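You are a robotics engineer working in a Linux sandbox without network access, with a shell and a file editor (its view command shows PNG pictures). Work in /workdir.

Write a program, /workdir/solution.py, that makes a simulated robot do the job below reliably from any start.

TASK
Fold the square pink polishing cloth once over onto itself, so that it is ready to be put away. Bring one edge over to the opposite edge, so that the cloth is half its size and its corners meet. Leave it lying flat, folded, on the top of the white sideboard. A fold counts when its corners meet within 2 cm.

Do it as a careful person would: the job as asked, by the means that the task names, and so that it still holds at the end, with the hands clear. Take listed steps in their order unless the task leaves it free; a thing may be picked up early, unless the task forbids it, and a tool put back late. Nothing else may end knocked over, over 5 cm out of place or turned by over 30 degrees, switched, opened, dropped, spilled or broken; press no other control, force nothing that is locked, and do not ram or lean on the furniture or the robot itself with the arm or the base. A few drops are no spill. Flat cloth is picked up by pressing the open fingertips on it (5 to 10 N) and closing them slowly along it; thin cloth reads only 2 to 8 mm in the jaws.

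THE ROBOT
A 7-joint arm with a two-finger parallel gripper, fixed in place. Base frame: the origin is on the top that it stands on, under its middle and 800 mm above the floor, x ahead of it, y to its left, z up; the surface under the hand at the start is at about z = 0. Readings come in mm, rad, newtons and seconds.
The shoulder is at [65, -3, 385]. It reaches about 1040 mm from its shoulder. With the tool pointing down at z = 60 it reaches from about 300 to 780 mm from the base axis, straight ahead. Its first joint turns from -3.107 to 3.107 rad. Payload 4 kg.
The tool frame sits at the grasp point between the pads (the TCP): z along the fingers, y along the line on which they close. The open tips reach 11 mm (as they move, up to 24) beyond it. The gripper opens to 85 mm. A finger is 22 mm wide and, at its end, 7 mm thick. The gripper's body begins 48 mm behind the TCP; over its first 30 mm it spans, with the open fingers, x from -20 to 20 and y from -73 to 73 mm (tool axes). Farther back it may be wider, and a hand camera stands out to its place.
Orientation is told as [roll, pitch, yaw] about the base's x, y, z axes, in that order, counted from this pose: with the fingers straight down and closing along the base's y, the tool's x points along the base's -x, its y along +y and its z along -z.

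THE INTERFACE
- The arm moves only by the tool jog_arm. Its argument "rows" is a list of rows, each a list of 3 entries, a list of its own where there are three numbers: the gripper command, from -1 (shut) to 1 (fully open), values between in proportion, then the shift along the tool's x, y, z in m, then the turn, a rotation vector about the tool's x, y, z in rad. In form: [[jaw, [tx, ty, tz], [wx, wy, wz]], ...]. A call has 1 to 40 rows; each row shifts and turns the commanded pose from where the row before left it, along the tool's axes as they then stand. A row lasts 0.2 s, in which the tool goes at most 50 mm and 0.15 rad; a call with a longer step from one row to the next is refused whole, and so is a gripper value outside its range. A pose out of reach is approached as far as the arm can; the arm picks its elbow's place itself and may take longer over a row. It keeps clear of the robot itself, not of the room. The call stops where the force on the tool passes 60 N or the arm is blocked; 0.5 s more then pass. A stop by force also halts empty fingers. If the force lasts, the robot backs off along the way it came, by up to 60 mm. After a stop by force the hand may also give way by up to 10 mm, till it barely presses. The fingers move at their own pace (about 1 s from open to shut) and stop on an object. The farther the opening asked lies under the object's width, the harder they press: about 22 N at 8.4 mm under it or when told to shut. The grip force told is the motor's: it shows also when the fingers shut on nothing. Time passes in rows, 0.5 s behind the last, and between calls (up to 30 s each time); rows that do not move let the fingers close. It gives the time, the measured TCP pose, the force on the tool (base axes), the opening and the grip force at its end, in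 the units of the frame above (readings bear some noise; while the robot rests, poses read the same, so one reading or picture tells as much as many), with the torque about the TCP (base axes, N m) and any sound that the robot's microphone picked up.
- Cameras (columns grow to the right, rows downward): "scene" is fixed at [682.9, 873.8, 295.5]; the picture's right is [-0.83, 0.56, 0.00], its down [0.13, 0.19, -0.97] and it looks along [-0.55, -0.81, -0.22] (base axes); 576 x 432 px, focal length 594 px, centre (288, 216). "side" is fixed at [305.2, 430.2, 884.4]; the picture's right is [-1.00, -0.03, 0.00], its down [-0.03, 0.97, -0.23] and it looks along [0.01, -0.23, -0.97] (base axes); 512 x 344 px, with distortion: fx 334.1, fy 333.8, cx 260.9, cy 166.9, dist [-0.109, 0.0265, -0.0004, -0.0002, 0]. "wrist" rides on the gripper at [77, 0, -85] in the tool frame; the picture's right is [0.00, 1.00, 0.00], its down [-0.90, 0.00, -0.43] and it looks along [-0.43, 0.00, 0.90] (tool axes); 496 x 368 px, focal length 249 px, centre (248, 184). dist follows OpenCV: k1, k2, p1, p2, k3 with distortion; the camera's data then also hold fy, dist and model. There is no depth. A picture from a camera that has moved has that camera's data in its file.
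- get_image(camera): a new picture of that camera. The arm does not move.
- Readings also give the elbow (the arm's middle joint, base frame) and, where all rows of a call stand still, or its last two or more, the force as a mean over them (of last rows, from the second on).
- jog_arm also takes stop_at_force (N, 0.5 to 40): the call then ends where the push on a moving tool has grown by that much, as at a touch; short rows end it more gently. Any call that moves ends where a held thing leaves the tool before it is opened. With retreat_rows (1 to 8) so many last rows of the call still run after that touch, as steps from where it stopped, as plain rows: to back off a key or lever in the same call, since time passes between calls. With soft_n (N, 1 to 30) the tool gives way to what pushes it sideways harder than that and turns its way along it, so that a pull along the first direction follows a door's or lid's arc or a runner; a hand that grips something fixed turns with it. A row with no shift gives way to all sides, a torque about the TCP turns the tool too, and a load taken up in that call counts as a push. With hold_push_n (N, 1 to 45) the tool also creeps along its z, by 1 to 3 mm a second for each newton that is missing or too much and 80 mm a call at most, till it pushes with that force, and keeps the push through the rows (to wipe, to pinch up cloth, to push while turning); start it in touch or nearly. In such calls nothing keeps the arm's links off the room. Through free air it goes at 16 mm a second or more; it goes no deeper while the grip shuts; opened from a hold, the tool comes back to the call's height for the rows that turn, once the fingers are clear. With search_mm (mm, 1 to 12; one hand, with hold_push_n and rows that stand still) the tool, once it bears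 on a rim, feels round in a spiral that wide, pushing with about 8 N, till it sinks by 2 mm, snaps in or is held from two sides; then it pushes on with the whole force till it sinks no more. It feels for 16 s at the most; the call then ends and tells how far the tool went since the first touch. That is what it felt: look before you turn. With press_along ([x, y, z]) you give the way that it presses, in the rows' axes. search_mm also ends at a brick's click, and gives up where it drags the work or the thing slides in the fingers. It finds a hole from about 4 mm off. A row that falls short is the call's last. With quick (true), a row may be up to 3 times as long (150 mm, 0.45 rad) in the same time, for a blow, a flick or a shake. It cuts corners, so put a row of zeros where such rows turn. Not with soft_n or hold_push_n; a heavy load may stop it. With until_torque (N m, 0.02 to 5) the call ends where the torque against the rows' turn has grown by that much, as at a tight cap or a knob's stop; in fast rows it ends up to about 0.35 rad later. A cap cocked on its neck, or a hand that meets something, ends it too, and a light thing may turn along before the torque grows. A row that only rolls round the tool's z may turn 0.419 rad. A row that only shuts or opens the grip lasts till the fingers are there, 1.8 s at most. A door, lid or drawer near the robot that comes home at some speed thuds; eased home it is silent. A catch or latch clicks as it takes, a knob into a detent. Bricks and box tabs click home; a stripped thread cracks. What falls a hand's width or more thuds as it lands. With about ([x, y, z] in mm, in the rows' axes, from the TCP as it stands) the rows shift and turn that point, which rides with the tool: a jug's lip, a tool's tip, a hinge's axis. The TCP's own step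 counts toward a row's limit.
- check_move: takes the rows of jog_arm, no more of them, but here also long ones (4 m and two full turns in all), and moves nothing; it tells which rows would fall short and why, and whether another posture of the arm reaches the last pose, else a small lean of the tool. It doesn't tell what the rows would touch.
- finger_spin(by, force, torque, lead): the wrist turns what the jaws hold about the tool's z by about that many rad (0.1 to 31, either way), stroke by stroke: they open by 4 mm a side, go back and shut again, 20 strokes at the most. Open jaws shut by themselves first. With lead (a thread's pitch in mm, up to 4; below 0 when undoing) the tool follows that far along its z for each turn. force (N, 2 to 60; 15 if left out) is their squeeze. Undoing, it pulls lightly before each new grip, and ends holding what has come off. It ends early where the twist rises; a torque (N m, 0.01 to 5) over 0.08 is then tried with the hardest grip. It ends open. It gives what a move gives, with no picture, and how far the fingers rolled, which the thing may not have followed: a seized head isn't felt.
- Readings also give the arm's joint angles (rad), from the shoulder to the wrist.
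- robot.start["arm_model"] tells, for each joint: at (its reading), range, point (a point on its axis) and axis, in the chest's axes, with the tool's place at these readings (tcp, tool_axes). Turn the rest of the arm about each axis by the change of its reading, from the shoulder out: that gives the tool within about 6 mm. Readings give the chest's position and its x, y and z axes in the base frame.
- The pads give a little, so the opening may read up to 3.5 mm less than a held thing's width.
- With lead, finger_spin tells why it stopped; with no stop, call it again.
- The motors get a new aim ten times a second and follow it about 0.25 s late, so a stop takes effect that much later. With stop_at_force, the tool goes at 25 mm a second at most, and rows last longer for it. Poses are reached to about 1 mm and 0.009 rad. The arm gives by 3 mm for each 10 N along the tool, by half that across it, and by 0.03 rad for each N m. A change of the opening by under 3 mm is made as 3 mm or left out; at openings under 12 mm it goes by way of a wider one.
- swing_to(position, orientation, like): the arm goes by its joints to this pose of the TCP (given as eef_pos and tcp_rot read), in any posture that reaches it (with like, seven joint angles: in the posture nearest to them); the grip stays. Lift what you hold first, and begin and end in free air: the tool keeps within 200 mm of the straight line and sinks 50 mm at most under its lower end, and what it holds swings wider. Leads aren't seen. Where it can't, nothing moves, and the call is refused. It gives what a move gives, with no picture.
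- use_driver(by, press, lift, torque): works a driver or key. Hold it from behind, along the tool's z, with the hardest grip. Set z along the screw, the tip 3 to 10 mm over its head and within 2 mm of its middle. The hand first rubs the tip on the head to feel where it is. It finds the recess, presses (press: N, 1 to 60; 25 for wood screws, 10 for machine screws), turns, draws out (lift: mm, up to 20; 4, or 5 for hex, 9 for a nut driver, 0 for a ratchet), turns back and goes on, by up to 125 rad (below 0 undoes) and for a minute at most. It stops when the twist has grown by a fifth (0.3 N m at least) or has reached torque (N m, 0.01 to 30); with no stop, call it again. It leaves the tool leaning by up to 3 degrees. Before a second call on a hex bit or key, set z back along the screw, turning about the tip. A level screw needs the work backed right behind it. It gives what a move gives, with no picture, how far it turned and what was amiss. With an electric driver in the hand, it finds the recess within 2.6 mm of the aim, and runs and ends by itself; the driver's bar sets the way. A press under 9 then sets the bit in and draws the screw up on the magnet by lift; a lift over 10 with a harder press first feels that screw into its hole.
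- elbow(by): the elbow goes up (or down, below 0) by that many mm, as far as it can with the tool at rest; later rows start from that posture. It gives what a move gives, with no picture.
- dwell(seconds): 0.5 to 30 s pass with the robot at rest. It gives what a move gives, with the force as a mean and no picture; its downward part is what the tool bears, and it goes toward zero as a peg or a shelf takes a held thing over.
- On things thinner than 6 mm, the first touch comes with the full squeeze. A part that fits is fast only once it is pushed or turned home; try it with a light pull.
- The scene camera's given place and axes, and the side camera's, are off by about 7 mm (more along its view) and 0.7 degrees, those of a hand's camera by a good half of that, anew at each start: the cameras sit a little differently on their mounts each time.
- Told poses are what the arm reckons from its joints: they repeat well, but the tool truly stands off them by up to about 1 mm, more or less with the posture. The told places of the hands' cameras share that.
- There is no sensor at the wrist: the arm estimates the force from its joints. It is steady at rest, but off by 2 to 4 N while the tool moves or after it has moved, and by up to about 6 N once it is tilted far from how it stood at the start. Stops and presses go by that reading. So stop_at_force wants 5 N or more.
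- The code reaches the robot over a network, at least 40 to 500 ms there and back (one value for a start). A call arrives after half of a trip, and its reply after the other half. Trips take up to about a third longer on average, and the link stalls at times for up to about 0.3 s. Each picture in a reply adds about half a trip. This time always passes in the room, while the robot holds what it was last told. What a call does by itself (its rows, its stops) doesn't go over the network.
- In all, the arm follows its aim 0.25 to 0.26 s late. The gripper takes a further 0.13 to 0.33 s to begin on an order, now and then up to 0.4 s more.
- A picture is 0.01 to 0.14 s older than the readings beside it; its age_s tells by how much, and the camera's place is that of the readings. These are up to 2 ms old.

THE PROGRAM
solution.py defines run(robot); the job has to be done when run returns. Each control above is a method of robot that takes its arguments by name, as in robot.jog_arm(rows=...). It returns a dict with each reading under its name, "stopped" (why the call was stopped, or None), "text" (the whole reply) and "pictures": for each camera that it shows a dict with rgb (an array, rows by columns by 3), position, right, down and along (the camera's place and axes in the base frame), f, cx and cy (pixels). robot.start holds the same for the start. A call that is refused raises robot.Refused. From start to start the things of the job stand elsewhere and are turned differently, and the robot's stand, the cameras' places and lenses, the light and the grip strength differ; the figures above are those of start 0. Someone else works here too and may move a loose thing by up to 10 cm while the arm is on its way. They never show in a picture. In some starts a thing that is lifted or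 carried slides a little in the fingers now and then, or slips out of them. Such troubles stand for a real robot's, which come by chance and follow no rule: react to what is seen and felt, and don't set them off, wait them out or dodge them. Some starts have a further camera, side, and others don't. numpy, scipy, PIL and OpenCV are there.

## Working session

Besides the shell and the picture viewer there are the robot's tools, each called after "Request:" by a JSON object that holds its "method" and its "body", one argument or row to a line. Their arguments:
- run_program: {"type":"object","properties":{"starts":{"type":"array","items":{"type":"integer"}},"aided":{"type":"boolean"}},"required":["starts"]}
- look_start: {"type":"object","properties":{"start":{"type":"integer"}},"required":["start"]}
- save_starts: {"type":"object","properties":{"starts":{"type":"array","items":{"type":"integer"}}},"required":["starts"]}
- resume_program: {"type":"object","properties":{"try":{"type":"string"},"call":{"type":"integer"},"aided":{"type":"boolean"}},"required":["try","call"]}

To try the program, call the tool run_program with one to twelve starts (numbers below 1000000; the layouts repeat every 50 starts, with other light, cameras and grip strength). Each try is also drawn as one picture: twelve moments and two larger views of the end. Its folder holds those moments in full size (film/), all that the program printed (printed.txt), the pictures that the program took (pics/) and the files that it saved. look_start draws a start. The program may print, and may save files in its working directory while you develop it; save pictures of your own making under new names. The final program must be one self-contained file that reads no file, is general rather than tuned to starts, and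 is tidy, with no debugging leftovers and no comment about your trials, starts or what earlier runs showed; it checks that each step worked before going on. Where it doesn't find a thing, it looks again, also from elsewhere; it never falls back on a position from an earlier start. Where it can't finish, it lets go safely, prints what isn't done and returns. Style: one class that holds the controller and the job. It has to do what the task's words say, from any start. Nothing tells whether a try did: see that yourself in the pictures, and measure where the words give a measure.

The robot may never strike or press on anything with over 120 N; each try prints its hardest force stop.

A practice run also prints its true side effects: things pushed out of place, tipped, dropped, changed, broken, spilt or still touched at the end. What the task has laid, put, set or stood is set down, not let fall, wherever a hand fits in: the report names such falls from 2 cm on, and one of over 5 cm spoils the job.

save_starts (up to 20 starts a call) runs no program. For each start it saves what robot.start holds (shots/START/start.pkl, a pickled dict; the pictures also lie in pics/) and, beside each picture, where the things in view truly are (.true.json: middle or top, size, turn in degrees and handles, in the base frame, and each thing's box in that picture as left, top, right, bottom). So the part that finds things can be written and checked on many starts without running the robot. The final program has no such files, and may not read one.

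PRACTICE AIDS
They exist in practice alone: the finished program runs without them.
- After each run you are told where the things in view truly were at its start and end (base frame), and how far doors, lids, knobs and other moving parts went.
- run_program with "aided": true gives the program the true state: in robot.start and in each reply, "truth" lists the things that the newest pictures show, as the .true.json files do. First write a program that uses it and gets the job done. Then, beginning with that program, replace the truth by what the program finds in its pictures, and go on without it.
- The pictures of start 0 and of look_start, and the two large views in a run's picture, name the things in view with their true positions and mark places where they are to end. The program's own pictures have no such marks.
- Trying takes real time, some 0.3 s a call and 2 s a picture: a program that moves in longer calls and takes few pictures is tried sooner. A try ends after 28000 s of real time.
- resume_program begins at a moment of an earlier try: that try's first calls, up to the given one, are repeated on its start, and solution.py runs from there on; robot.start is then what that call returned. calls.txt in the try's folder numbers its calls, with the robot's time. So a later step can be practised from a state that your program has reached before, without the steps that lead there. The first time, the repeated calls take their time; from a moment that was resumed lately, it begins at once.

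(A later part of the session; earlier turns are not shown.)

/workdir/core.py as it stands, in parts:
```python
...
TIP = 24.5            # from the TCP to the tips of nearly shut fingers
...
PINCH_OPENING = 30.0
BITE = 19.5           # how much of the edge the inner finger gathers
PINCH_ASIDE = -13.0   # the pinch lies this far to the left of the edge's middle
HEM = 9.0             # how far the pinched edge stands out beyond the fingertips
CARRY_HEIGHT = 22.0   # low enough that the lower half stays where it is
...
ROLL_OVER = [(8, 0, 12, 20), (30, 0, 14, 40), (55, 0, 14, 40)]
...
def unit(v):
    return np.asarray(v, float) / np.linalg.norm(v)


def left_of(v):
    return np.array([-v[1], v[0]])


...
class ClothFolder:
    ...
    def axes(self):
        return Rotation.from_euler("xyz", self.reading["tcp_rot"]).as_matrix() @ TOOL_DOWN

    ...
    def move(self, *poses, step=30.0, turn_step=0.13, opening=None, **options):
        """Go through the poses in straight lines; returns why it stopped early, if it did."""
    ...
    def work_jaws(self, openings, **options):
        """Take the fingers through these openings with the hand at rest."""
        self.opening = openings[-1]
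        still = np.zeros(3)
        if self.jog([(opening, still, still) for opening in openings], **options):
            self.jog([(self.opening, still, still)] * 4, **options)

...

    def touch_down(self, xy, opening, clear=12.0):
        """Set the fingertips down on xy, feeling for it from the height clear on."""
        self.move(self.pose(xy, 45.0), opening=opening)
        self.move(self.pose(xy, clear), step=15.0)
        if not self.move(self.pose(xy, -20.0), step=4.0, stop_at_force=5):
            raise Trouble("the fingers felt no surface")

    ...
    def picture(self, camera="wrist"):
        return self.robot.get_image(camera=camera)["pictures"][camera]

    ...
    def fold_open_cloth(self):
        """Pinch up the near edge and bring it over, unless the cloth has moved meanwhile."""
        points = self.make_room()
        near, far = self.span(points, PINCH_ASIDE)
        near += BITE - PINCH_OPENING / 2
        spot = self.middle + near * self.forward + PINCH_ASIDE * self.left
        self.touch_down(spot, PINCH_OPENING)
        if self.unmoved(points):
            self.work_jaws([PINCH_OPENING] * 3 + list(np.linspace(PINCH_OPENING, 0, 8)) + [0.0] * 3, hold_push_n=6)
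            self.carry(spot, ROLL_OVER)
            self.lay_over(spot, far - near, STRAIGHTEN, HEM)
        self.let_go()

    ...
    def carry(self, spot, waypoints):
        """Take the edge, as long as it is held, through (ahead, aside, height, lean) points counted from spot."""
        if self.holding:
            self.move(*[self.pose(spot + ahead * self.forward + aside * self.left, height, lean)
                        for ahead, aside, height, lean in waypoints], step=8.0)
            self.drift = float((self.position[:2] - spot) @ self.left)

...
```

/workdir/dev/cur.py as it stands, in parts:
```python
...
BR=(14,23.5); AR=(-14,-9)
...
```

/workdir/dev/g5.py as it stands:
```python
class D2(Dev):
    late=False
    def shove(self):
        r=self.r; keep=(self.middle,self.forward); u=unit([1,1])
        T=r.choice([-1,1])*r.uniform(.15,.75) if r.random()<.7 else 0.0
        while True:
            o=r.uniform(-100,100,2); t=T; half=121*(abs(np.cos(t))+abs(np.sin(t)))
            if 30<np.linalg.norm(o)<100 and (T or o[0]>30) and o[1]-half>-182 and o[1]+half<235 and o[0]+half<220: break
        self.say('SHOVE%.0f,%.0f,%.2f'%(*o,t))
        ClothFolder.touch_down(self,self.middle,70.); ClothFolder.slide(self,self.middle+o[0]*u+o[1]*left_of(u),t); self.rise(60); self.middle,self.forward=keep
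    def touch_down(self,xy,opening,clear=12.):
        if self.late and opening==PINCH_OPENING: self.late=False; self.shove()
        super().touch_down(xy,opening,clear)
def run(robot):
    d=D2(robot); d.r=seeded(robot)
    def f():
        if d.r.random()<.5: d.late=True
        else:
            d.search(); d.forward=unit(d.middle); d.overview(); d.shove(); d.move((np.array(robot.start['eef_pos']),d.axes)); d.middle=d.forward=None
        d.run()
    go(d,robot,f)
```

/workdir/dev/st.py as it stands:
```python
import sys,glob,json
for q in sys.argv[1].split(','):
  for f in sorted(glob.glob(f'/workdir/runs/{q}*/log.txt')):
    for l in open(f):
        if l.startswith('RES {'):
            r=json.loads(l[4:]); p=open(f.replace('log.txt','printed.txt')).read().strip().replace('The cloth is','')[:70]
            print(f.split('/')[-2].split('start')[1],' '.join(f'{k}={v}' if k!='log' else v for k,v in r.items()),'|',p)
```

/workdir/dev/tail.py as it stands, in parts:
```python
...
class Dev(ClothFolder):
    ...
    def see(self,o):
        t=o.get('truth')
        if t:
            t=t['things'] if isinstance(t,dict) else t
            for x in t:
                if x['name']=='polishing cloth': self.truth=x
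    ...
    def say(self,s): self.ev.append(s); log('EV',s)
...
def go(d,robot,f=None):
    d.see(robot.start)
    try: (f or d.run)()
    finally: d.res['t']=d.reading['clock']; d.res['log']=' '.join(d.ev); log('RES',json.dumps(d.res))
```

```bash
cd /workdir && cp core.py solution.py; python3 dev/st.py 082,083,084,085 | grep ' push' | cut -d' ' -f4-; for f in runs/07[4-9]*/log.txt runs/08[0-5]*/log.txt; do grep -m1 jog_arm $f | cut -c1-70; done; for f in runs/06[2-9]*/log.txt runs/07[0-3]*/log.txt; do grep jog_arm $f | sed -n 3,4p | cut -c18-66 | tr '\n' ' '; echo; done
```

```text
push5 n6 [362.6, 217.4, 24.5][-0.6, 1.0, 0.8] w1.7 [363.9, 218.4, 25.0][-0.4, -0.4, 5.8] [[-3,-104,26],[-10,125,21]] [[75,-103,5],[74,123,2]] | 
push6 n8 [362.6, 217.4, 24.5][-0.6, 1.0, 0.8] w1.7 [364.2, 218.4, 25.0][1.3, 2.5, 5.3] [[-3,-104,25],[-9,125,21]] [[75,-103,4],[74,124,2]] | 
push4 n8 [362.6, 217.4, 24.5][-0.6, 1.0, 0.8] w1.7 [362.7, 217.7, 25.0][1.2, -0.9, 2.8] [[0,-105,29],[-9,125,24]] [[76,-103,4],[72,124,2]] | 
push9 n8 [362.6, 217.4, 24.5][-0.6, 1.0, 0.8] w1.7 [364.7, 218.9, 25.0][0.0, -1.1, 7.3] [[-5,-102,24],[-10,125,18]] [[75,-103,6],[74,124,2]] | 
  jog_arm t 35.4 [365.2, 218.8, 25.0] [0.007, -0.004, -0.761] w 1.7 ev
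  jog_arm t 35.6 [365.0, 218.7, 25.0] [0.007, 0.004, -0.761] w 1.7 ev 
  jog_arm t 35.6 [365.0, 218.7, 25.0] [0.007, 0.004, -0.761] w 1.7 ev 
  jog_arm t 37.2 [363.6, 217.8, 25.2] [0.005, 0.0, -0.766] w 1.7 ev -1
  jog_arm t 35.8 [365.6, 219.6, 24.9] [0.016, 0.004, -0.77] w 1.7 ev -
  jog_arm t 39.0 [364.5, 218.4, 25.0] [0.005, 0.0, -0.768] w 2.3 ev -1
  jog_arm t 36.4 [364.1, 218.3, 25.0] [0.003, 0.0, -0.768] w 1.7 ev -1
  jog_arm t 35.6 [364.1, 218.3, 25.0] [0.005, 0.001, -0.765] w 1.7 ev 
  jog_arm t 35.0 [363.9, 218.4, 25.0] [0.009, -0.002, -0.761] w 1.7 ev
  jog_arm t 35.8 [364.2, 218.4, 25.0] [0.003, 0.003, -0.759] w 1.7 ev 
  jog_arm t 40.8 [362.7, 217.7, 25.0] [0.0, -0.003, -0.763] w 1.7 ev -
  jog_arm t 36.2 [364.7, 218.9, 25.0] [0.005, 0.003, -0.761] w 1.7 ev 
[365.1, 215.8, 24.8] [0.0, -0.007, -0.766] w 29.6 [366.1, 217.8, 25.0] [0.005, -0.007, -0.766] w 1. 
[363.6, 217.6, 24.6] [-0.003, -0.003, -0.766] w 2 [364.6, 218.0, 25.1] [0.007, -0.005, -0.768] w 1. 
[360.1, 214.1, 24.5] [0.002, 0.002, -0.757] w 29. [360.9, 213.9, 25.1] [0.004, -0.003, -0.761] w 1. 
[363.1, 220.6, 24.6] [-0.005, 0.002, -0.766] w 29 [363.8, 221.1, 25.0] [0.0, 0.002, -0.768] w 1.7 e 
[361.8, 215.8, 24.6] [-0.002, -0.007, -0.766] w 2 [362.1, 216.2, 24.9] [0.003, -0.002, -0.764] w 1. 
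[362.6, 216.7, 24.5] [0.0, -0.007, -0.758] w 29.6 [363.0, 217.2, 24.9] [0.009, -0.002, -0.761] w 1. 
[359.1, 213.6, 24.5] [0.004, 0.0, -0.766] w 29.6  [359.7, 214.1, 25.1] [0.004, -0.002, -0.764] w 0. 
[364.1, 219.3, 24.6] [0.0, -0.007, -0.766] w 29.6 [364.6, 220.1, 25.2] [0.005, 0.002, -0.759] w 2.7 
[366.1, 216.7, 24.6] [-0.003, -0.007, -0.766] w 2 [367.0, 217.7, 25.0] [0.002, -0.002, -0.77] w 1.7 
[362.7, 218.9, 24.7] [-0.005, 0.002, -0.758] w 29 [363.5, 219.2, 25.1] [0.003, -0.002, -0.757] w 2. 
[364.1, 218.0, 24.6] [-0.002, -0.007, -0.766] w 2 [364.5, 218.8, 25.1] [0.007, -0.002, -0.77] w 1.7 
[362.3, 219.5, 24.6] [0.0, 0.005, -0.764] w 29.6  [363.2, 220.3, 25.1] [0.005, -0.002, -0.77] w 2.1 
```

```bash
cd /workdir && cat > dev/h6.py <<'E'
class D2(Dev):
    tilt=(0,0)
    def pose(self,xy,height,lean=0.0):
        p,a=super().pose(xy,height,lean)
        if lean==0:
            a=Rotation.from_rotvec(np.append(self.tilt[0]*self.forward+self.tilt[1]*self.left,0)).as_matrix()@a; p=np.append(xy,height)-TIP*a[:,2]
        return p,a
def run(robot):
    import os
    r=np.random.default_rng(int.from_bytes(os.urandom(4),'little'))
    d=D2(robot); d.see(robot.get_image(camera='wrist')); C=np.array(d.truth['own_corners'])[:,:2]
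    u=d.forward=unit([0.69215,0.72175]); v=left_of(u); m=(C[1]+C[2])/2-7.5*u
    d.tilt=V[len(os.listdir('/workdir/runs'))%len(V)]
    b=r.uniform(*BR); a=r.uniform(*AR); spot=m+(b-PINCH_OPENING/2)*u+a*v
    def show():
        d.see(robot.get_image(camera='wrist')); C=np.array(d.truth['own_corners'])[[2,1]]; B=np.array([u,v]).T
        d.say(str(np.column_stack([(C[:,:2]-spot)@B,C[:,2]]).round().astype(int).tolist()).replace(' ',''))
    def f():
        d.touch_down(spot,PINCH_OPENING); g=(d.position+TIP*d.axes[:,2])[:2]; t=np.array(d.reading['tcp_rot'][:2])
        d.say('roll%+.3f pitch%+.3f b%.1f a%.1f'%(t@u,t@v,(g-m)@u+PINCH_OPENING/2,(g-m)@v))
        d.work_jaws([PINCH_OPENING]*3+list(np.linspace(PINCH_OPENING,0,8))+[0.0]*3,hold_push_n=6)
        d.carry(spot,[(8,0,12,20),(20,0,13,32)]); show(); d.carry(spot,ROLL_OVER[1:]); show()
    go(d,robot,f)
E
(cat core.py dev/tail.py; echo "BR=(21.3,22.3); AR=(-12,-11); V=[(.04,0),(.02,0),(.01,0),(-.02,0),(-.04,0),(0,.03),(0,-.03),(0,.07)]"; cat dev/h6.py) > solution.py
```

```text
(no output)
```

Request:
{"method": "resume_program", "body": {
  "try": "053_start27",
  "call": 7,
  "aided": true
}}

```text
start 27: the program ran to its end; ended at 40 s after 9 calls; force stops 0; side effects: polish cloth is still touched; picture: runs/086_start27/film.png
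truly, at the start (base frame, mm): polishing cloth middle [439.0, 309.0, 1.0], its own corners [[431.0, 484.0, 1.0], [268.0, 309.0, 1.0], [443.0, 143.0, 1.0], [606.0, 317.0, 1.0]], 100% lying open; sideboard top top [406.0, 301.0, 0.0], turned -135.0 degrees
truly, at the end (base frame, mm): polishing cloth middle [437.0, 306.0, 3.0], its own corners [[424.0, 474.0, 1.0], [323.0, 357.0, 2.0], [490.0, 202.0, 4.0], [598.0, 307.0, 1.0]], 83% lying open; sideboard top top [406.0, 301.0, 0.0], turned -135.0 degrees; top sideboard drawer middle [359.0, 348.0, -170.0], slid to 0.0 (shut 0.0, open 308.0); middle sideboard drawer middle [359.0, 348.0, -406.0], slid to 0.0 (shut 0.0, open 308.0)
truly, parts that move: top sideboard drawer slides from 0 (shut) to 308 (open) mm: 0 at the start, 0 to 0 on the way, 0 at the end; middle sideboard drawer slides from 0 (shut) to 308 (open) mm: 0 at the start, 0 to 0 on the way, 0 at the end
```

Request:
{"method": "resume_program", "body": {
  "try": "053_start27",
  "call": 7,
  "aided": true
}}

```text
start 27: the program ran to its end; ended at 45 s after 9 calls; force stops 0; side effects: polish cloth is still touched; picture: runs/087_start27/film.png
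truly, at the start (base frame, mm): polishing cloth middle [439.0, 309.0, 1.0], its own corners [[431.0, 484.0, 1.0], [268.0, 309.0, 1.0], [443.0, 143.0, 1.0], [606.0, 317.0, 1.0]], 100% lying open; sideboard top top [406.0, 301.0, 0.0], turned -135.0 degrees
truly, at the end (base frame, mm): polishing cloth middle [435.0, 306.0, 3.0], its own corners [[419.0, 474.0, 1.0], [323.0, 355.0, 2.0], [489.0, 202.0, 4.0], [596.0, 309.0, 1.0]], 83% lying open; sideboard top top [406.0, 301.0, 0.0], turned -135.0 degrees; top sideboard drawer middle [359.0, 348.0, -170.0], slid to 0.0 (shut 0.0, open 308.0); middle sideboard drawer middle [359.0, 348.0, -406.0], slid to 0.0 (shut 0.0, open 308.0)
truly, parts that move: top sideboard drawer slides from 0 (shut) to 308 (open) mm: 0 at the start, 0 to 0 on the way, 0 at the end; middle sideboard drawer slides from 0 (shut) to 308 (open) mm: 0 at the start, 0 to 0 on the way, 0 at the end
```

Request:
{"method": "resume_program", "body": {
  "try": "053_start27",
  "call": 7,
  "aided": true
}}

```text
start 27: the program ran to its end; ended at 44 s after 9 calls; force stops 0; side effects: polish cloth is still touched; picture: runs/088_start27/film.png
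truly, at the start (base frame, mm): polishing cloth middle [439.0, 309.0, 1.0], its own corners [[431.0, 484.0, 1.0], [268.0, 309.0, 1.0], [443.0, 143.0, 1.0], [606.0, 317.0, 1.0]], 100% lying open; sideboard top top [406.0, 301.0, 0.0], turned -135.0 degrees
truly, at the end (base frame, mm): polishing cloth middle [436.0, 305.0, 4.0], its own corners [[429.0, 478.0, 1.0], [299.0, 281.0, 1.0], [451.0, 171.0, 43.0], [597.0, 304.0, 1.0]], 86% lying open; sideboard top top [406.0, 301.0, 0.0], turned -135.0 degrees; top sideboard drawer middle [359.0, 348.0, -170.0], slid to 0.0 (shut 0.0, open 308.0); middle sideboard drawer middle [359.0, 348.0, -406.0], slid to 0.0 (shut 0.0, open 308.0)
truly, parts that move: top sideboard drawer slides from 0 (shut) to 308 (open) mm: 0 at the start, 0 to 0 on the way, 0 at the end; middle sideboard drawer slides from 0 (shut) to 308 (open) mm: 0 at the start, 0 to 0 on the way, 0 at the end
```

Request:
{"method": "resume_program", "body": {
  "try": "053_start27",
  "call": 7,
  "aided": true
}}

```text
start 27: the program ran to its end; ended at 46 s after 9 calls; force stops 0; side effects: polish cloth is still touched; picture: runs/089_start27/film.png
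truly, at the start (base frame, mm): polishing cloth middle [439.0, 309.0, 1.0], its own corners [[431.0, 484.0, 1.0], [268.0, 309.0, 1.0], [443.0, 143.0, 1.0], [606.0, 317.0, 1.0]], 100% lying open; sideboard top top [406.0, 301.0, 0.0], turned -135.0 degrees
truly, at the end (base frame, mm): polishing cloth middle [436.0, 306.0, 3.0], its own corners [[423.0, 475.0, 1.0], [327.0, 356.0, 2.0], [490.0, 202.0, 4.0], [598.0, 308.0, 1.0]], 84% lying open; sideboard top top [406.0, 301.0, 0.0], turned -135.0 degrees; top sideboard drawer middle [359.0, 348.0, -170.0], slid to 0.0 (shut 0.0, open 308.0); middle sideboard drawer middle [359.0, 348.0, -406.0], slid to 0.0 (shut 0.0, open 308.0)
truly, parts that move: top sideboard drawer slides from 0 (shut) to 308 (open) mm: 0 at the start, 0 to 0 on the way, 0 at the end; middle sideboard drawer slides from 0 (shut) to 308 (open) mm: 0 at the start, 0 to 0 on the way, 0 at the end
```

Request:
{"method": "resume_program", "body": {
  "try": "053_start27",
  "call": 7,
  "aided": true
}}

```text
start 27: the program ran to its end; ended at 36 s after 7 calls; force stops 0; side effects: polish cloth is still touched; picture: runs/090_start27/film.png
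truly, at the start (base frame, mm): polishing cloth middle [439.0, 309.0, 1.0], its own corners [[431.0, 484.0, 1.0], [268.0, 309.0, 1.0], [443.0, 143.0, 1.0], [606.0, 317.0, 1.0]], 100% lying open; sideboard top top [406.0, 301.0, 0.0], turned -135.0 degrees
truly, at the end (base frame, mm): polishing cloth middle [428.0, 297.0, 1.0], its own corners [[421.0, 472.0, 1.0], [258.0, 298.0, 1.0], [433.0, 131.0, 1.0], [596.0, 306.0, 1.0]], 100% lying open; sideboard top top [406.0, 301.0, 0.0], turned -135.0 degrees; top sideboard drawer middle [359.0, 348.0, -170.0], slid to 0.0 (shut 0.0, open 308.0); middle sideboard drawer middle [359.0, 348.0, -406.0], slid to 0.0 (shut 0.0, open 308.0)
truly, parts that move: top sideboard drawer slides from 0 (shut) to 308 (open) mm: 0 at the start, 0 to 0 on the way, 0 at the end; middle sideboard drawer slides from 0 (shut) to 308 (open) mm: 0 at the start, 0 to 0 on the way, 0 at the end
```

Request:
{"method": "resume_program", "body": {
  "try": "053_start27",
  "call": 7,
  "aided": true
}}

```text
start 27: the program ran to its end; ended at 40 s after 9 calls; force stops 0; side effects: polish cloth is still touched; picture: runs/091_start27/film.png
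truly, at the start (base frame, mm): polishing cloth middle [439.0, 309.0, 1.0], its own corners [[431.0, 484.0, 1.0], [268.0, 309.0, 1.0], [443.0, 143.0, 1.0], [606.0, 317.0, 1.0]], 100% lying open; sideboard top top [406.0, 301.0, 0.0], turned -135.0 degrees
truly, at the end (base frame, mm): polishing cloth middle [437.0, 305.0, 3.0], its own corners [[426.0, 475.0, 1.0], [320.0, 351.0, 3.0], [490.0, 204.0, 3.0], [599.0, 306.0, 1.0]], 84% lying open; sideboard top top [406.0, 301.0, 0.0], turned -135.0 degrees; top sideboard drawer middle [359.0, 348.0, -170.0], slid to 0.0 (shut 0.0, open 308.0); middle sideboard drawer middle [359.0, 348.0, -406.0], slid to 0.0 (shut 0.0, open 308.0)
truly, parts that move: top sideboard drawer slides from 0 (shut) to 308 (open) mm: 0 at the start, 0 to 0 on the way, 0 at the end; middle sideboard drawer slides from 0 (shut) to 308 (open) mm: 0 at the start, 0 to 0 on the way, 0 at the end
```

Request:
{"method": "resume_program", "body": {
  "try": "053_start27",
  "call": 7,
  "aided": true
}}

```text
start 27: the program ran to its end; ended at 41 s after 9 calls; force stops 0; side effects: polish cloth is still touched; picture: runs/092_start27/film.png
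truly, at the start (base frame, mm): polishing cloth middle [439.0, 309.0, 1.0], its own corners [[431.0, 484.0, 1.0], [268.0, 309.0, 1.0], [443.0, 143.0, 1.0], [606.0, 317.0, 1.0]], 100% lying open; sideboard top top [406.0, 301.0, 0.0], turned -135.0 degrees
truly, at the end (base frame, mm): polishing cloth middle [437.0, 305.0, 3.0], its own corners [[424.0, 474.0, 1.0], [325.0, 354.0, 2.0], [490.0, 201.0, 4.0], [599.0, 307.0, 1.0]], 83% lying open; sideboard top top [406.0, 301.0, 0.0], turned -135.0 degrees; top sideboard drawer middle [359.0, 348.0, -170.0], slid to 0.0 (shut 0.0, open 308.0); middle sideboard drawer middle [359.0, 348.0, -406.0], slid to 0.0 (shut 0.0, open 308.0)
truly, parts that move: top sideboard drawer slides from 0 (shut) to 308 (open) mm: 0 at the start, 0 to 0 on the way, 0 at the end; middle sideboard drawer slides from 0 (shut) to 308 (open) mm: 0 at the start, 0 to 0 on the way, 0 at the end
```

Request:
{"method": "resume_program", "body": {
  "try": "053_start27",
  "call": 7,
  "aided": true
}}

```text
start 27: the program ran to its end; ended at 40 s after 9 calls; force stops 0; side effects: polish cloth is still touched; picture: runs/093_start27/film.png
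truly, at the start (base frame, mm): polishing cloth middle [439.0, 309.0, 1.0], its own corners [[431.0, 484.0, 1.0], [268.0, 309.0, 1.0], [443.0, 143.0, 1.0], [606.0, 317.0, 1.0]], 100% lying open; sideboard top top [406.0, 301.0, 0.0], turned -135.0 degrees
truly, at the end (base frame, mm): polishing cloth middle [436.0, 306.0, 3.0], its own corners [[423.0, 475.0, 1.0], [324.0, 355.0, 2.0], [490.0, 202.0, 4.0], [598.0, 309.0, 1.0]], 84% lying open; sideboard top top [406.0, 301.0, 0.0], turned -135.0 degrees; top sideboard drawer middle [359.0, 348.0, -170.0], slid to 0.0 (shut 0.0, open 308.0); middle sideboard drawer middle [359.0, 348.0, -406.0], slid to 0.0 (shut 0.0, open 308.0)
truly, parts that move: top sideboard drawer slides from 0 (shut) to 308 (open) mm: 0 at the start, 0 to 0 on the way, 0 at the end; middle sideboard drawer slides from 0 (shut) to 308 (open) mm: 0 at the start, 0 to 0 on the way, 0 at the end
```

```bash
cd /workdir && cp core.py solution.py; python3 dev/st.py 08,09 | grep ' roll' | cut -d' ' -f4- | sort
```

```text
roll+0.013 pitch-0.000 b22.7 a-11.7 w1.7 [[-2,-104,27],[-9,125,20]] [[76,-102,4],[72,124,2]] | 
roll+0.017 pitch+0.013 b22.2 a-11.5 w1.7 [[0,-103,30],[-9,126,16]] [[76,-103,4],[71,121,2]] | 
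roll+0.021 pitch-0.022 b22.1 a-11.1 w1.7 [[-3,-104,27],[-9,125,20]] [[76,-102,4],[74,123,2]] | 
roll+0.031 pitch+0.026 b22.8 a-11.7 w1.7 [[-1,-103,28],[-8,126,17]] [[78,-101,3],[66,124,9]] | 
roll-0.012 pitch-0.015 b22.3 a-11.4 w1.7 [[-2,-104,28],[-6,126,24]] [[76,-102,4],[73,126,2]] | 
roll-0.023 pitch+0.024 b22.5 a-12.1 w2.1 [[-14,-96,1],[-8,114,1]] [[27,-95,44],[1,91,1]] | 
roll-0.027 pitch-0.033 b22.3 a-11.2 w1.7 [[-2,-104,28],[-8,125,25]] [[76,-101,4],[71,125,2]] | 
roll-0.050 pitch+0.049 b22.4 a-11.4 w0.0 [[-15,-110,1],[-15,132,1]] [[-15,-110,1],[-15,132,1]] | 
```

```bash
cd /workdir && python3 - <<'E'
s=open('dev/h6.py').read()
s=s.replace("d.tilt=V[len(os.listdir('/workdir/runs'))%len(V)]\n    b=r.uniform(*BR); a=r.uniform(*AR);","p,b,a=V[len(os.listdir('/workdir/runs'))%len(V)]; d.tilt=(0,p)\n   ")
s=s.replace("d.say('roll%+.3f pitch%+.3f b%.1f a%.1f'%(t@u,t@v,","d.say('PT%+.3f b%.1f a%.1f'%(-t[0],")
open('dev/h7.py','w').write(s)
E
(cat core.py dev/tail.py; echo "V=[(-.025,15.5,-11.5),(-.025,17,-11.5),(-.025,25,-11.5),(-.025,27,-11.5),(.01,21.7,-11.5),(.02,21.7,-11.5),(-.045,21.7,-11.5),(-.065,21.7,-11.5),(-.025,23,0),(-.025,21,-7)]"; cat dev/h7.py) > solution.py
```

```text
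(no output)
```

Request:
{"method": "resume_program", "body": {
  "try": "053_start27",
  "call": 7,
  "aided": true
}}

```text
start 27: the program ran to its end; ended at 41 s after 9 calls; force stops 0; side effects: polish cloth is still touched; picture: runs/094_start27/film.png
truly, at the start (base frame, mm): polishing cloth middle [439.0, 309.0, 1.0], its own corners [[431.0, 484.0, 1.0], [268.0, 309.0, 1.0], [443.0, 143.0, 1.0], [606.0, 317.0, 1.0]], 100% lying open; sideboard top top [406.0, 301.0, 0.0], turned -135.0 degrees
truly, at the end (base frame, mm): polishing cloth middle [438.0, 309.0, 3.0], its own corners [[429.0, 480.0, 1.0], [284.0, 290.0, 1.0], [424.0, 156.0, 12.0], [602.0, 311.0, 1.0]], 90% lying open; sideboard top top [406.0, 301.0, 0.0], turned -135.0 degrees; top sideboard drawer middle [359.0, 348.0, -170.0], slid to 0.0 (shut 0.0, open 308.0); middle sideboard drawer middle [359.0, 348.0, -406.0], slid to 0.0 (shut 0.0, open 308.0)
truly, parts that move: top sideboard drawer slides from 0 (shut) to 308 (open) mm: 0 at the start, 0 to 0 on the way, 0 at the end; middle sideboard drawer slides from 0 (shut) to 308 (open) mm: 0 at the start, 0 to 0 on the way, 0 at the end
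```

Request:
{"method": "resume_program", "body": {
  "try": "053_start27",
  "call": 7,
  "aided": true
}}

```text
start 27: the program ran to its end; ended at 40 s after 9 calls; force stops 0; side effects: polish cloth is still touched; picture: runs/095_start27/film.png
truly, at the start (base frame, mm): polishing cloth middle [439.0, 309.0, 1.0], its own corners [[431.0, 484.0, 1.0], [268.0, 309.0, 1.0], [443.0, 143.0, 1.0], [606.0, 317.0, 1.0]], 100% lying open; sideboard top top [406.0, 301.0, 0.0], turned -135.0 degrees
truly, at the end (base frame, mm): polishing cloth middle [436.0, 306.0, 3.0], its own corners [[425.0, 477.0, 1.0], [290.0, 284.0, 1.0], [488.0, 198.0, 6.0], [599.0, 308.0, 1.0]], 87% lying open; sideboard top top [406.0, 301.0, 0.0], turned -135.0 degrees; top sideboard drawer middle [359.0, 348.0, -170.0], slid to 0.0 (shut 0.0, open 308.0); middle sideboard drawer middle [359.0, 348.0, -406.0], slid to 0.0 (shut 0.0, open 308.0)
truly, parts that move: top sideboard drawer slides from 0 (shut) to 308 (open) mm: 0 at the start, 0 to 0 on the way, 0 at the end; middle sideboard drawer slides from 0 (shut) to 308 (open) mm: 0 at the start, 0 to 0 on the way, 0 at the end
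```

Request:
{"method": "resume_program", "body": {
  "try": "053_start27",
  "call": 7,
  "aided": true
}}

```text
start 27: the program ran to its end; ended at 40 s after 9 calls; force stops 0; side effects: polish cloth is still touched; picture: runs/096_start27/film.png
truly, at the start (base frame, mm): polishing cloth middle [439.0, 309.0, 1.0], its own corners [[431.0, 484.0, 1.0], [268.0, 309.0, 1.0], [443.0, 143.0, 1.0], [606.0, 317.0, 1.0]], 100% lying open; sideboard top top [406.0, 301.0, 0.0], turned -135.0 degrees
truly, at the end (base frame, mm): polishing cloth middle [435.0, 305.0, 3.0], its own corners [[424.0, 475.0, 1.0], [298.0, 323.0, 49.0], [487.0, 200.0, 5.0], [598.0, 307.0, 1.0]], 84% lying open; sideboard top top [406.0, 301.0, 0.0], turned -135.0 degrees; top sideboard drawer middle [359.0, 348.0, -170.0], slid to 0.0 (shut 0.0, open 308.0); middle sideboard drawer middle [359.0, 348.0, -406.0], slid to 0.0 (shut 0.0, open 308.0)
truly, parts that move: top sideboard drawer slides from 0 (shut) to 308 (open) mm: 0 at the start, 0 to 0 on the way, 0 at the end; middle sideboard drawer slides from 0 (shut) to 308 (open) mm: 0 at the start, 0 to 0 on the way, 0 at the end
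```

Request:
{"method": "resume_program", "body": {
  "try": "053_start27",
  "call": 7,
  "aided": true
}}

```text
start 27: the program ran to its end; ended at 45 s after 9 calls; force stops 0; side effects: polish cloth is still touched; picture: runs/097_start27/film.png
truly, at the start (base frame, mm): polishing cloth middle [439.0, 309.0, 1.0], its own corners [[431.0, 484.0, 1.0], [268.0, 309.0, 1.0], [443.0, 143.0, 1.0], [606.0, 317.0, 1.0]], 100% lying open; sideboard top top [406.0, 301.0, 0.0], turned -135.0 degrees
truly, at the end (base frame, mm): polishing cloth middle [434.0, 304.0, 3.0], its own corners [[426.0, 474.0, 1.0], [285.0, 283.0, 1.0], [430.0, 162.0, 30.0], [597.0, 304.0, 1.0]], 87% lying open; sideboard top top [406.0, 301.0, 0.0], turned -135.0 degrees; top sideboard drawer middle [359.0, 348.0, -170.0], slid to 0.0 (shut 0.0, open 308.0); middle sideboard drawer middle [359.0, 348.0, -406.0], slid to 0.0 (shut 0.0, open 308.0)
truly, parts that move: top sideboard drawer slides from 0 (shut) to 308 (open) mm: 0 at the start, 0 to 0 on the way, 0 at the end; middle sideboard drawer slides from 0 (shut) to 308 (open) mm: 0 at the start, 0 to 0 on the way, 0 at the end
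```

Request:
{"method": "resume_program", "body": {
  "try": "053_start27",
  "call": 7,
  "aided": true
}}

```text
start 27: the program ran to its end; ended at 44 s after 9 calls; force stops 0; side effects: polish cloth is still touched; picture: runs/098_start27/film.png
truly, at the start (base frame, mm): polishing cloth middle [439.0, 309.0, 1.0], its own corners [[431.0, 484.0, 1.0], [268.0, 309.0, 1.0], [443.0, 143.0, 1.0], [606.0, 317.0, 1.0]], 100% lying open; sideboard top top [406.0, 301.0, 0.0], turned -135.0 degrees
truly, at the end (base frame, mm): polishing cloth middle [434.0, 304.0, 2.0], its own corners [[420.0, 472.0, 1.0], [321.0, 352.0, 2.0], [488.0, 203.0, 4.0], [596.0, 307.0, 1.0]], 85% lying open; sideboard top top [406.0, 301.0, 0.0], turned -135.0 degrees; top sideboard drawer middle [359.0, 348.0, -170.0], slid to 0.0 (shut 0.0, open 308.0); middle sideboard drawer middle [359.0, 348.0, -406.0], slid to 0.0 (shut 0.0, open 308.0)
truly, parts that move: top sideboard drawer slides from 0 (shut) to 308 (open) mm: 0 at the start, 0 to 0 on the way, 0 at the end; middle sideboard drawer slides from 0 (shut) to 308 (open) mm: 0 at the start, 0 to 0 on the way, 0 at the end
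```

Request:
{"method": "resume_program", "body": {
  "try": "053_start27",
  "call": 7,
  "aided": true
}}

```text
start 27: the program ran to its end; ended at 45 s after 9 calls; force stops 0; side effects: polish cloth is still touched; picture: runs/099_start27/film.png
truly, at the start (base frame, mm): polishing cloth middle [439.0, 309.0, 1.0], its own corners [[431.0, 484.0, 1.0], [268.0, 309.0, 1.0], [443.0, 143.0, 1.0], [606.0, 317.0, 1.0]], 100% lying open; sideboard top top [406.0, 301.0, 0.0], turned -135.0 degrees
truly, at the end (base frame, mm): polishing cloth middle [437.0, 307.0, 3.0], its own corners [[424.0, 476.0, 1.0], [326.0, 352.0, 2.0], [491.0, 206.0, 5.0], [599.0, 309.0, 1.0]], 84% lying open; sideboard top top [406.0, 301.0, 0.0], turned -135.0 degrees; top sideboard drawer middle [359.0, 348.0, -170.0], slid to 0.0 (shut 0.0, open 308.0); middle sideboard drawer middle [359.0, 348.0, -406.0], slid to 0.0 (shut 0.0, open 308.0)
truly, parts that move: top sideboard drawer slides from 0 (shut) to 308 (open) mm: 0 at the start, 0 to 0 on the way, 0 at the end; middle sideboard drawer slides from 0 (shut) to 308 (open) mm: 0 at the start, 0 to 0 on the way, 0 at the end
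```

Request:
{"method": "resume_program", "body": {
  "try": "053_start27",
  "call": 7,
  "aided": true
}}

```text
start 27: the program ran to its end; ended at 40 s after 9 calls; force stops 0; side effects: polish cloth is still touched; picture: runs/100_start27/film.png
truly, at the start (base frame, mm): polishing cloth middle [439.0, 309.0, 1.0], its own corners [[431.0, 484.0, 1.0], [268.0, 309.0, 1.0], [443.0, 143.0, 1.0], [606.0, 317.0, 1.0]], 100% lying open; sideboard top top [406.0, 301.0, 0.0], turned -135.0 degrees
truly, at the end (base frame, mm): polishing cloth middle [433.0, 303.0, 4.0], its own corners [[423.0, 472.0, 1.0], [293.0, 277.0, 1.0], [414.0, 166.0, 26.0], [595.0, 303.0, 1.0]], 85% lying open; sideboard top top [406.0, 301.0, 0.0], turned -135.0 degrees; top sideboard drawer middle [359.0, 348.0, -170.0], slid to 0.0 (shut 0.0, open 308.0); middle sideboard drawer middle [359.0, 348.0, -406.0], slid to 0.0 (shut 0.0, open 308.0)
truly, parts that move: top sideboard drawer slides from 0 (shut) to 308 (open) mm: 0 at the start, 0 to 0 on the way, 0 at the end; middle sideboard drawer slides from 0 (shut) to 308 (open) mm: 0 at the start, 0 to 0 on the way, 0 at the end
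```

Request:
{"method": "resume_program", "body": {
  "try": "053_start27",
  "call": 7,
  "aided": true
}}

```text
start 27: the program ran to its end; ended at 45 s after 9 calls; force stops 0; side effects: polish cloth is still touched; picture: runs/101_start27/film.png
truly, at the start (base frame, mm): polishing cloth middle [439.0, 309.0, 1.0], its own corners [[431.0, 484.0, 1.0], [268.0, 309.0, 1.0], [443.0, 143.0, 1.0], [606.0, 317.0, 1.0]], 100% lying open; sideboard top top [406.0, 301.0, 0.0], turned -135.0 degrees
truly, at the end (base frame, mm): polishing cloth middle [436.0, 306.0, 2.0], its own corners [[423.0, 475.0, 1.0], [324.0, 357.0, 2.0], [489.0, 201.0, 4.0], [598.0, 308.0, 1.0]], 84% lying open; sideboard top top [406.0, 301.0, 0.0], turned -135.0 degrees; top sideboard drawer middle [359.0, 348.0, -170.0], slid to 0.0 (shut 0.0, open 308.0); middle sideboard drawer middle [359.0, 348.0, -406.0], slid to 0.0 (shut 0.0, open 308.0)
truly, parts that move: top sideboard drawer slides from 0 (shut) to 308 (open) mm: 0 at the start, 0 to 0 on the way, 0 at the end; middle sideboard drawer slides from 0 (shut) to 308 (open) mm: 0 at the start, 0 to 0 on the way, 0 at the end
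```

Request:
{"method": "resume_program", "body": {
  "try": "053_start27",
  "call": 7,
  "aided": true
}}

```text
start 27: the program ran to its end; ended at 45 s after 9 calls; force stops 0; side effects: polish cloth is still touched; picture: runs/102_start27/film.png
truly, at the start (base frame, mm): polishing cloth middle [439.0, 309.0, 1.0], its own corners [[431.0, 484.0, 1.0], [268.0, 309.0, 1.0], [443.0, 143.0, 1.0], [606.0, 317.0, 1.0]], 100% lying open; sideboard top top [406.0, 301.0, 0.0], turned -135.0 degrees
truly, at the end (base frame, mm): polishing cloth middle [436.0, 306.0, 3.0], its own corners [[422.0, 475.0, 1.0], [324.0, 356.0, 2.0], [489.0, 201.0, 5.0], [598.0, 308.0, 1.0]], 84% lying open; sideboard top top [406.0, 301.0, 0.0], turned -135.0 degrees; top sideboard drawer middle [359.0, 348.0, -170.0], slid to 0.0 (shut 0.0, open 308.0); middle sideboard drawer middle [359.0, 348.0, -406.0], slid to 0.0 (shut 0.0, open 308.0)
truly, parts that move: top sideboard drawer slides from 0 (shut) to 308 (open) mm: 0 at the start, 0 to 0 on the way, 0 at the end; middle sideboard drawer slides from 0 (shut) to 308 (open) mm: 0 at the start, 0 to 0 on the way, 0 at the end
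```

Request:
{"method": "resume_program", "body": {
  "try": "053_start27",
  "call": 7,
  "aided": true
}}

```text
start 27: the program ran to its end; ended at 42 s after 9 calls; force stops 0; side effects: polish cloth is still touched; picture: runs/103_start27/film.png
truly, at the start (base frame, mm): polishing cloth middle [439.0, 309.0, 1.0], its own corners [[431.0, 484.0, 1.0], [268.0, 309.0, 1.0], [443.0, 143.0, 1.0], [606.0, 317.0, 1.0]], 100% lying open; sideboard top top [406.0, 301.0, 0.0], turned -135.0 degrees
truly, at the end (base frame, mm): polishing cloth middle [437.0, 306.0, 3.0], its own corners [[424.0, 475.0, 1.0], [327.0, 359.0, 2.0], [490.0, 201.0, 4.0], [599.0, 308.0, 1.0]], 84% lying open; sideboard top top [406.0, 301.0, 0.0], turned -135.0 degrees; top sideboard drawer middle [359.0, 348.0, -170.0], slid to 0.0 (shut 0.0, open 308.0); middle sideboard drawer middle [359.0, 348.0, -406.0], slid to 0.0 (shut 0.0, open 308.0)
truly, parts that move: top sideboard drawer slides from 0 (shut) to 308 (open) mm: 0 at the start, 0 to 0 on the way, 0 at the end; middle sideboard drawer slides from 0 (shut) to 308 (open) mm: 0 at the start, 0 to 0 on the way, 0 at the end
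```

```bash
cd /workdir && cp core.py solution.py; python3 dev/st.py 09,10 | grep ' PT' | cut -d' ' -f4- | sort
```

```text
PT+0.012 b22.2 a-11.7 w1.7 [[-1,-103,28],[-8,126,20]] [[75,-102,4],[72,125,2]] | 
PT+0.024 b22.5 a-11.1 w1.7 [[-2,-104,27],[-8,125,23]] [[75,-102,5],[72,124,2]] | 
PT-0.021 b16.3 a-11.1 w1.3 [[-3,-97,20],[-5,124,1]] [[14,-87,30],[-1,102,1]] | 
PT-0.026 b17.6 a-11.7 w2.1 [[3,-102,31],[-8,125,17]] [[81,-100,4],[72,124,2]] | 
PT-0.026 b21.3 a-8.0 w1.7 [[-4,-107,26],[-11,119,8]] [[74,-106,5],[29,116,49]] | 
PT-0.026 b23.4 a0.2 w1.7 [[-7,-115,21],[-11,108,1]] [[70,-116,6],[-4,87,1]] | 
PT-0.026 b25.7 a-10.9 w1.7 [[-8,-101,21],[-11,124,16]] [[75,-102,14],[68,120,7]] | 
PT-0.026 b27.1 a-11.5 w6.1 [[-20,-88,4],[-19,116,1]] [[-7,-73,26],[-11,92,1]] | 
PT-0.044 b22.8 a-11.4 w1.7 [[-1,-103,28],[-6,127,23]] [[76,-103,4],[77,124,2]] | 
PT-0.066 b22.3 a-10.9 w1.3 [[-5,-99,1],[-5,124,1]] [[-2,-86,12],[-2,107,1]] | 
```

```bash
cd /workdir && python3 - <<'E'
s=open('core.py').read()
def rep(a,b):
    global s
    assert a in s,a; s=s.replace(a,b)
rep("PINCH_ASIDE = -13.0   # the pinch lies this far to the left of the edge's middle\n","PINCH_ASIDE = -14.5   # the pinch lies this far to the left of the edge's middle\nPINCH_LEAN = -0.8     # degrees; sets the outer finger on the top, so that the edge cannot slide under it\n")
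rep('''    def touch_down(self, xy, opening, clear=12.0):''','''    def touch_down(self, xy, opening, clear=12.0, lean=0.0):''')
rep('''        self.move(self.pose(xy, 45.0), opening=opening)
        self.move(self.pose(xy, clear), step=15.0)
        if not self.move(self.pose(xy, -20.0), step=4.0, stop_at_force=5):''','''        self.move(self.pose(xy, 45.0, lean), opening=opening)
        self.move(self.pose(xy, clear, lean), step=15.0)
        if not self.move(self.pose(xy, -20.0, lean), step=4.0, stop_at_force=5):''')
rep("self.touch_down(spot, PINCH_OPENING)","self.touch_down(spot, PINCH_OPENING, lean=PINCH_LEAN)")
open('core.py','w').write(s)
g=open('dev/g5.py').read().replace("clear=12.):","clear=12.,lean=0.):").replace("opening,clear)","opening,clear,lean)"); open('dev/g5.py','w').write(g)
E
cat > dev/h8.py <<'E'
def run(robot):
    import os
    lean,da=V[len(os.listdir('/workdir/runs'))%len(V)]
    d=Dev(robot); u=d.forward=unit([0.69258,0.72134]); v=left_of(u); spot=np.array([363.21,217.22])+da*v
    def show():
        d.see(robot.get_image(camera='wrist')); C=np.array(d.truth['own_corners'])[[2,1]]; B=np.array([u,v]).T
        d.say(str(np.column_stack([(C[:,:2]-spot)@B,C[:,2]]).round().astype(int).tolist()).replace(' ',''))
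    def f():
        d.touch_down(spot,PINCH_OPENING,lean=lean); d.picture(); d.say('LN%.1f/%.1f '%(lean,da)+str(d.reading['eef_pos'])+str(d.reading['tcp_rot']))
        d.work_jaws([PINCH_OPENING]*3+list(np.linspace(PINCH_OPENING,0,8))+[0.0]*3,hold_push_n=6)
        d.carry(spot,[(8,0,12,20),(20,0,13,32)]); show(); d.carry(spot,ROLL_OVER[1:]); show()
    go(d,robot,f)
E
(cat core.py dev/tail.py; echo "V=[(0,0),(-.8,0),(-.8,-1.5),(0,-1.5),(-1.2,0)]"; cat dev/h8.py) > solution.py
```

```text
(no output)
```

Request:
{"method": "resume_program", "body": {
  "try": "052_start27",
  "call": 7,
  "aided": true
}}

```text
start 27: the program ran to its end; ended at 44 s after 9 calls; force stops 0; side effects: polish cloth is still touched; picture: runs/104_start27/film.png
truly, at the start (base frame, mm): polishing cloth middle [439.0, 309.0, 1.0], its own corners [[431.0, 484.0, 1.0], [268.0, 309.0, 1.0], [443.0, 143.0, 1.0], [606.0, 317.0, 1.0]], 100% lying open; sideboard top top [406.0, 301.0, 0.0], turned -135.0 degrees
truly, at the end (base frame, mm): polishing cloth middle [436.0, 305.0, 3.0], its own corners [[423.0, 474.0, 1.0], [325.0, 356.0, 2.0], [489.0, 201.0, 4.0], [598.0, 307.0, 1.0]], 84% lying open; sideboard top top [406.0, 301.0, 0.0], turned -135.0 degrees; top sideboard drawer middle [359.0, 348.0, -170.0], slid to 0.0 (shut 0.0, open 308.0); middle sideboard drawer middle [359.0, 348.0, -406.0], slid to 0.0 (shut 0.0, open 308.0)
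truly, parts that move: bottom right findings cabinet drawer slides from 0 (shut) to 125 (open) mm: 0 at the start, 0 to 0 on the way, 0 at the end; top sideboard drawer slides from 0 (shut) to 308 (open) mm: 0 at the start, 0 to 0 on the way, 0 at the end; middle sideboard drawer slides from 0 (shut) to 308 (open) mm: 0 at the start, 0 to 0 on the way, 0 at the end
```

Request:
{"method": "resume_program", "body": {
  "try": "052_start27",
  "call": 7,
  "aided": true
}}

```text
start 27: the program ran to its end; ended at 40 s after 9 calls; force stops 0; side effects: polish cloth is still touched; picture: runs/105_start27/film.png
truly, at the start (base frame, mm): polishing cloth middle [439.0, 309.0, 1.0], its own corners [[431.0, 484.0, 1.0], [268.0, 309.0, 1.0], [443.0, 143.0, 1.0], [606.0, 317.0, 1.0]], 100% lying open; sideboard top top [406.0, 301.0, 0.0], turned -135.0 degrees
truly, at the end (base frame, mm): polishing cloth middle [437.0, 306.0, 2.0], its own corners [[424.0, 475.0, 1.0], [325.0, 358.0, 2.0], [489.0, 201.0, 4.0], [598.0, 308.0, 1.0]], 84% lying open; sideboard top top [406.0, 301.0, 0.0], turned -135.0 degrees; top sideboard drawer middle [359.0, 348.0, -170.0], slid to 0.0 (shut 0.0, open 308.0); middle sideboard drawer middle [359.0, 348.0, -406.0], slid to 0.0 (shut 0.0, open 308.0)
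truly, parts that move: top sideboard drawer slides from 0 (shut) to 308 (open) mm: 0 at the start, 0 to 0 on the way, 0 at the end; middle sideboard drawer slides from 0 (shut) to 308 (open) mm: 0 at the start, 0 to 0 on the way, 0 at the end
```

Request:
{"method": "resume_program", "body": {
  "try": "052_start27",
  "call": 7,
  "aided": true
}}

```text
start 27: the program ran to its end; ended at 40 s after 9 calls; force stops 0; side effects: polish cloth is still touched; picture: runs/106_start27/film.png
truly, at the start (base frame, mm): polishing cloth middle [439.0, 309.0, 1.0], its own corners [[431.0, 484.0, 1.0], [268.0, 309.0, 1.0], [443.0, 143.0, 1.0], [606.0, 317.0, 1.0]], 100% lying open; sideboard top top [406.0, 301.0, 0.0], turned -135.0 degrees
truly, at the end (base frame, mm): polishing cloth middle [436.0, 306.0, 3.0], its own corners [[422.0, 474.0, 1.0], [326.0, 356.0, 2.0], [489.0, 200.0, 4.0], [598.0, 309.0, 1.0]], 84% lying open; sideboard top top [406.0, 301.0, 0.0], turned -135.0 degrees; top sideboard drawer middle [359.0, 348.0, -170.0], slid to 0.0 (shut 0.0, open 308.0); middle sideboard drawer middle [359.0, 348.0, -406.0], slid to 0.0 (shut 0.0, open 308.0)
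truly, parts that move: top sideboard drawer slides from 0 (shut) to 308 (open) mm: 0 at the start, 0 to 0 on the way, 0 at the end; middle sideboard drawer slides from 0 (shut) to 308 (open) mm: 0 at the start, 0 to 0 on the way, 0 at the end
```

Request:
{"method": "resume_program", "body": {
  "try": "052_start27",
  "call": 7,
  "aided": true
}}

```text
start 27: the program ran to its end; ended at 40 s after 9 calls; force stops 0; side effects: polish cloth is still touched; picture: runs/107_start27/film.png
truly, at the start (base frame, mm): polishing cloth middle [439.0, 309.0, 1.0], its own corners [[431.0, 484.0, 1.0], [268.0, 309.0, 1.0], [443.0, 143.0, 1.0], [606.0, 317.0, 1.0]], 100% lying open; sideboard top top [406.0, 301.0, 0.0], turned -135.0 degrees
truly, at the end (base frame, mm): polishing cloth middle [436.0, 306.0, 3.0], its own corners [[423.0, 474.0, 1.0], [325.0, 358.0, 2.0], [490.0, 203.0, 4.0], [598.0, 308.0, 1.0]], 83% lying open; sideboard top top [406.0, 301.0, 0.0], turned -135.0 degrees; top sideboard drawer middle [359.0, 348.0, -170.0], slid to 0.0 (shut 0.0, open 308.0); middle sideboard drawer middle [359.0, 348.0, -406.0], slid to 0.0 (shut 0.0, open 308.0)
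truly, parts that move: top sideboard drawer slides from 0 (shut) to 308 (open) mm: 0 at the start, 0 to 0 on the way, 0 at the end; middle sideboard drawer slides from 0 (shut) to 308 (open) mm: 0 at the start, 0 to 0 on the way, 0 at the end
```

Request:
{"method": "resume_program", "body": {
  "try": "052_start27",
  "call": 7,
  "aided": true
}}

```text
start 27: the program ran to its end; ended at 44 s after 9 calls; force stops 0; side effects: polish cloth is still touched; picture: runs/108_start27/film.png
truly, at the start (base frame, mm): polishing cloth middle [439.0, 309.0, 1.0], its own corners [[431.0, 484.0, 1.0], [268.0, 309.0, 1.0], [443.0, 143.0, 1.0], [606.0, 317.0, 1.0]], 100% lying open; sideboard top top [406.0, 301.0, 0.0], turned -135.0 degrees
truly, at the end (base frame, mm): polishing cloth middle [435.0, 306.0, 3.0], its own corners [[423.0, 475.0, 1.0], [324.0, 359.0, 2.0], [488.0, 202.0, 4.0], [597.0, 307.0, 1.0]], 84% lying open; sideboard top top [406.0, 301.0, 0.0], turned -135.0 degrees; top sideboard drawer middle [359.0, 348.0, -170.0], slid to 0.0 (shut 0.0, open 308.0); middle sideboard drawer middle [359.0, 348.0, -406.0], slid to 0.0 (shut 0.0, open 308.0)
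truly, parts that move: top sideboard drawer slides from 0 (shut) to 308 (open) mm: 0 at the start, 0 to 0 on the way, 0 at the end; middle sideboard drawer slides from 0 (shut) to 308 (open) mm: 0 at the start, 0 to 0 on the way, 0 at the end
```

```bash
cd /workdir && cp core.py solution.py; python3 dev/st.py 10 | grep ' LN' | cut -d' ' -f4- | sort
```

```text
LN-0.8/-1.5 [364.2, 215.9, 24.5][0.012, 0.003, -0.768] w2.1 [[-4,-102,26],[-7,127,24]] [[75,-100,5],[74,125,2]] | 
LN-0.8/0.0 [364.5, 217.4, 24.3][0.014, -0.002, -0.772] w2.7 [[-6,-102,23],[-6,127,25]] [[75,-101,4],[75,126,2]] | 
LN-1.2/0.0 [363.2, 217.1, 24.1][0.025, 0.004, -0.763] w1.7 [[-2,-104,28],[-9,125,22]] [[75,-103,4],[74,123,2]] | 
LN0.0/-1.5 [365.3, 216.9, 24.7][-0.002, 0.0, -0.772] w1.7 [[-3,-101,27],[-9,128,17]] [[75,-100,4],[74,127,2]] | 
LN0.0/0.0 [363.5, 217.8, 24.6][-0.002, 0.002, -0.771] w1.7 [[-4,-103,26],[-9,126,20]] [[78,-101,4],[74,126,2]] | 
```

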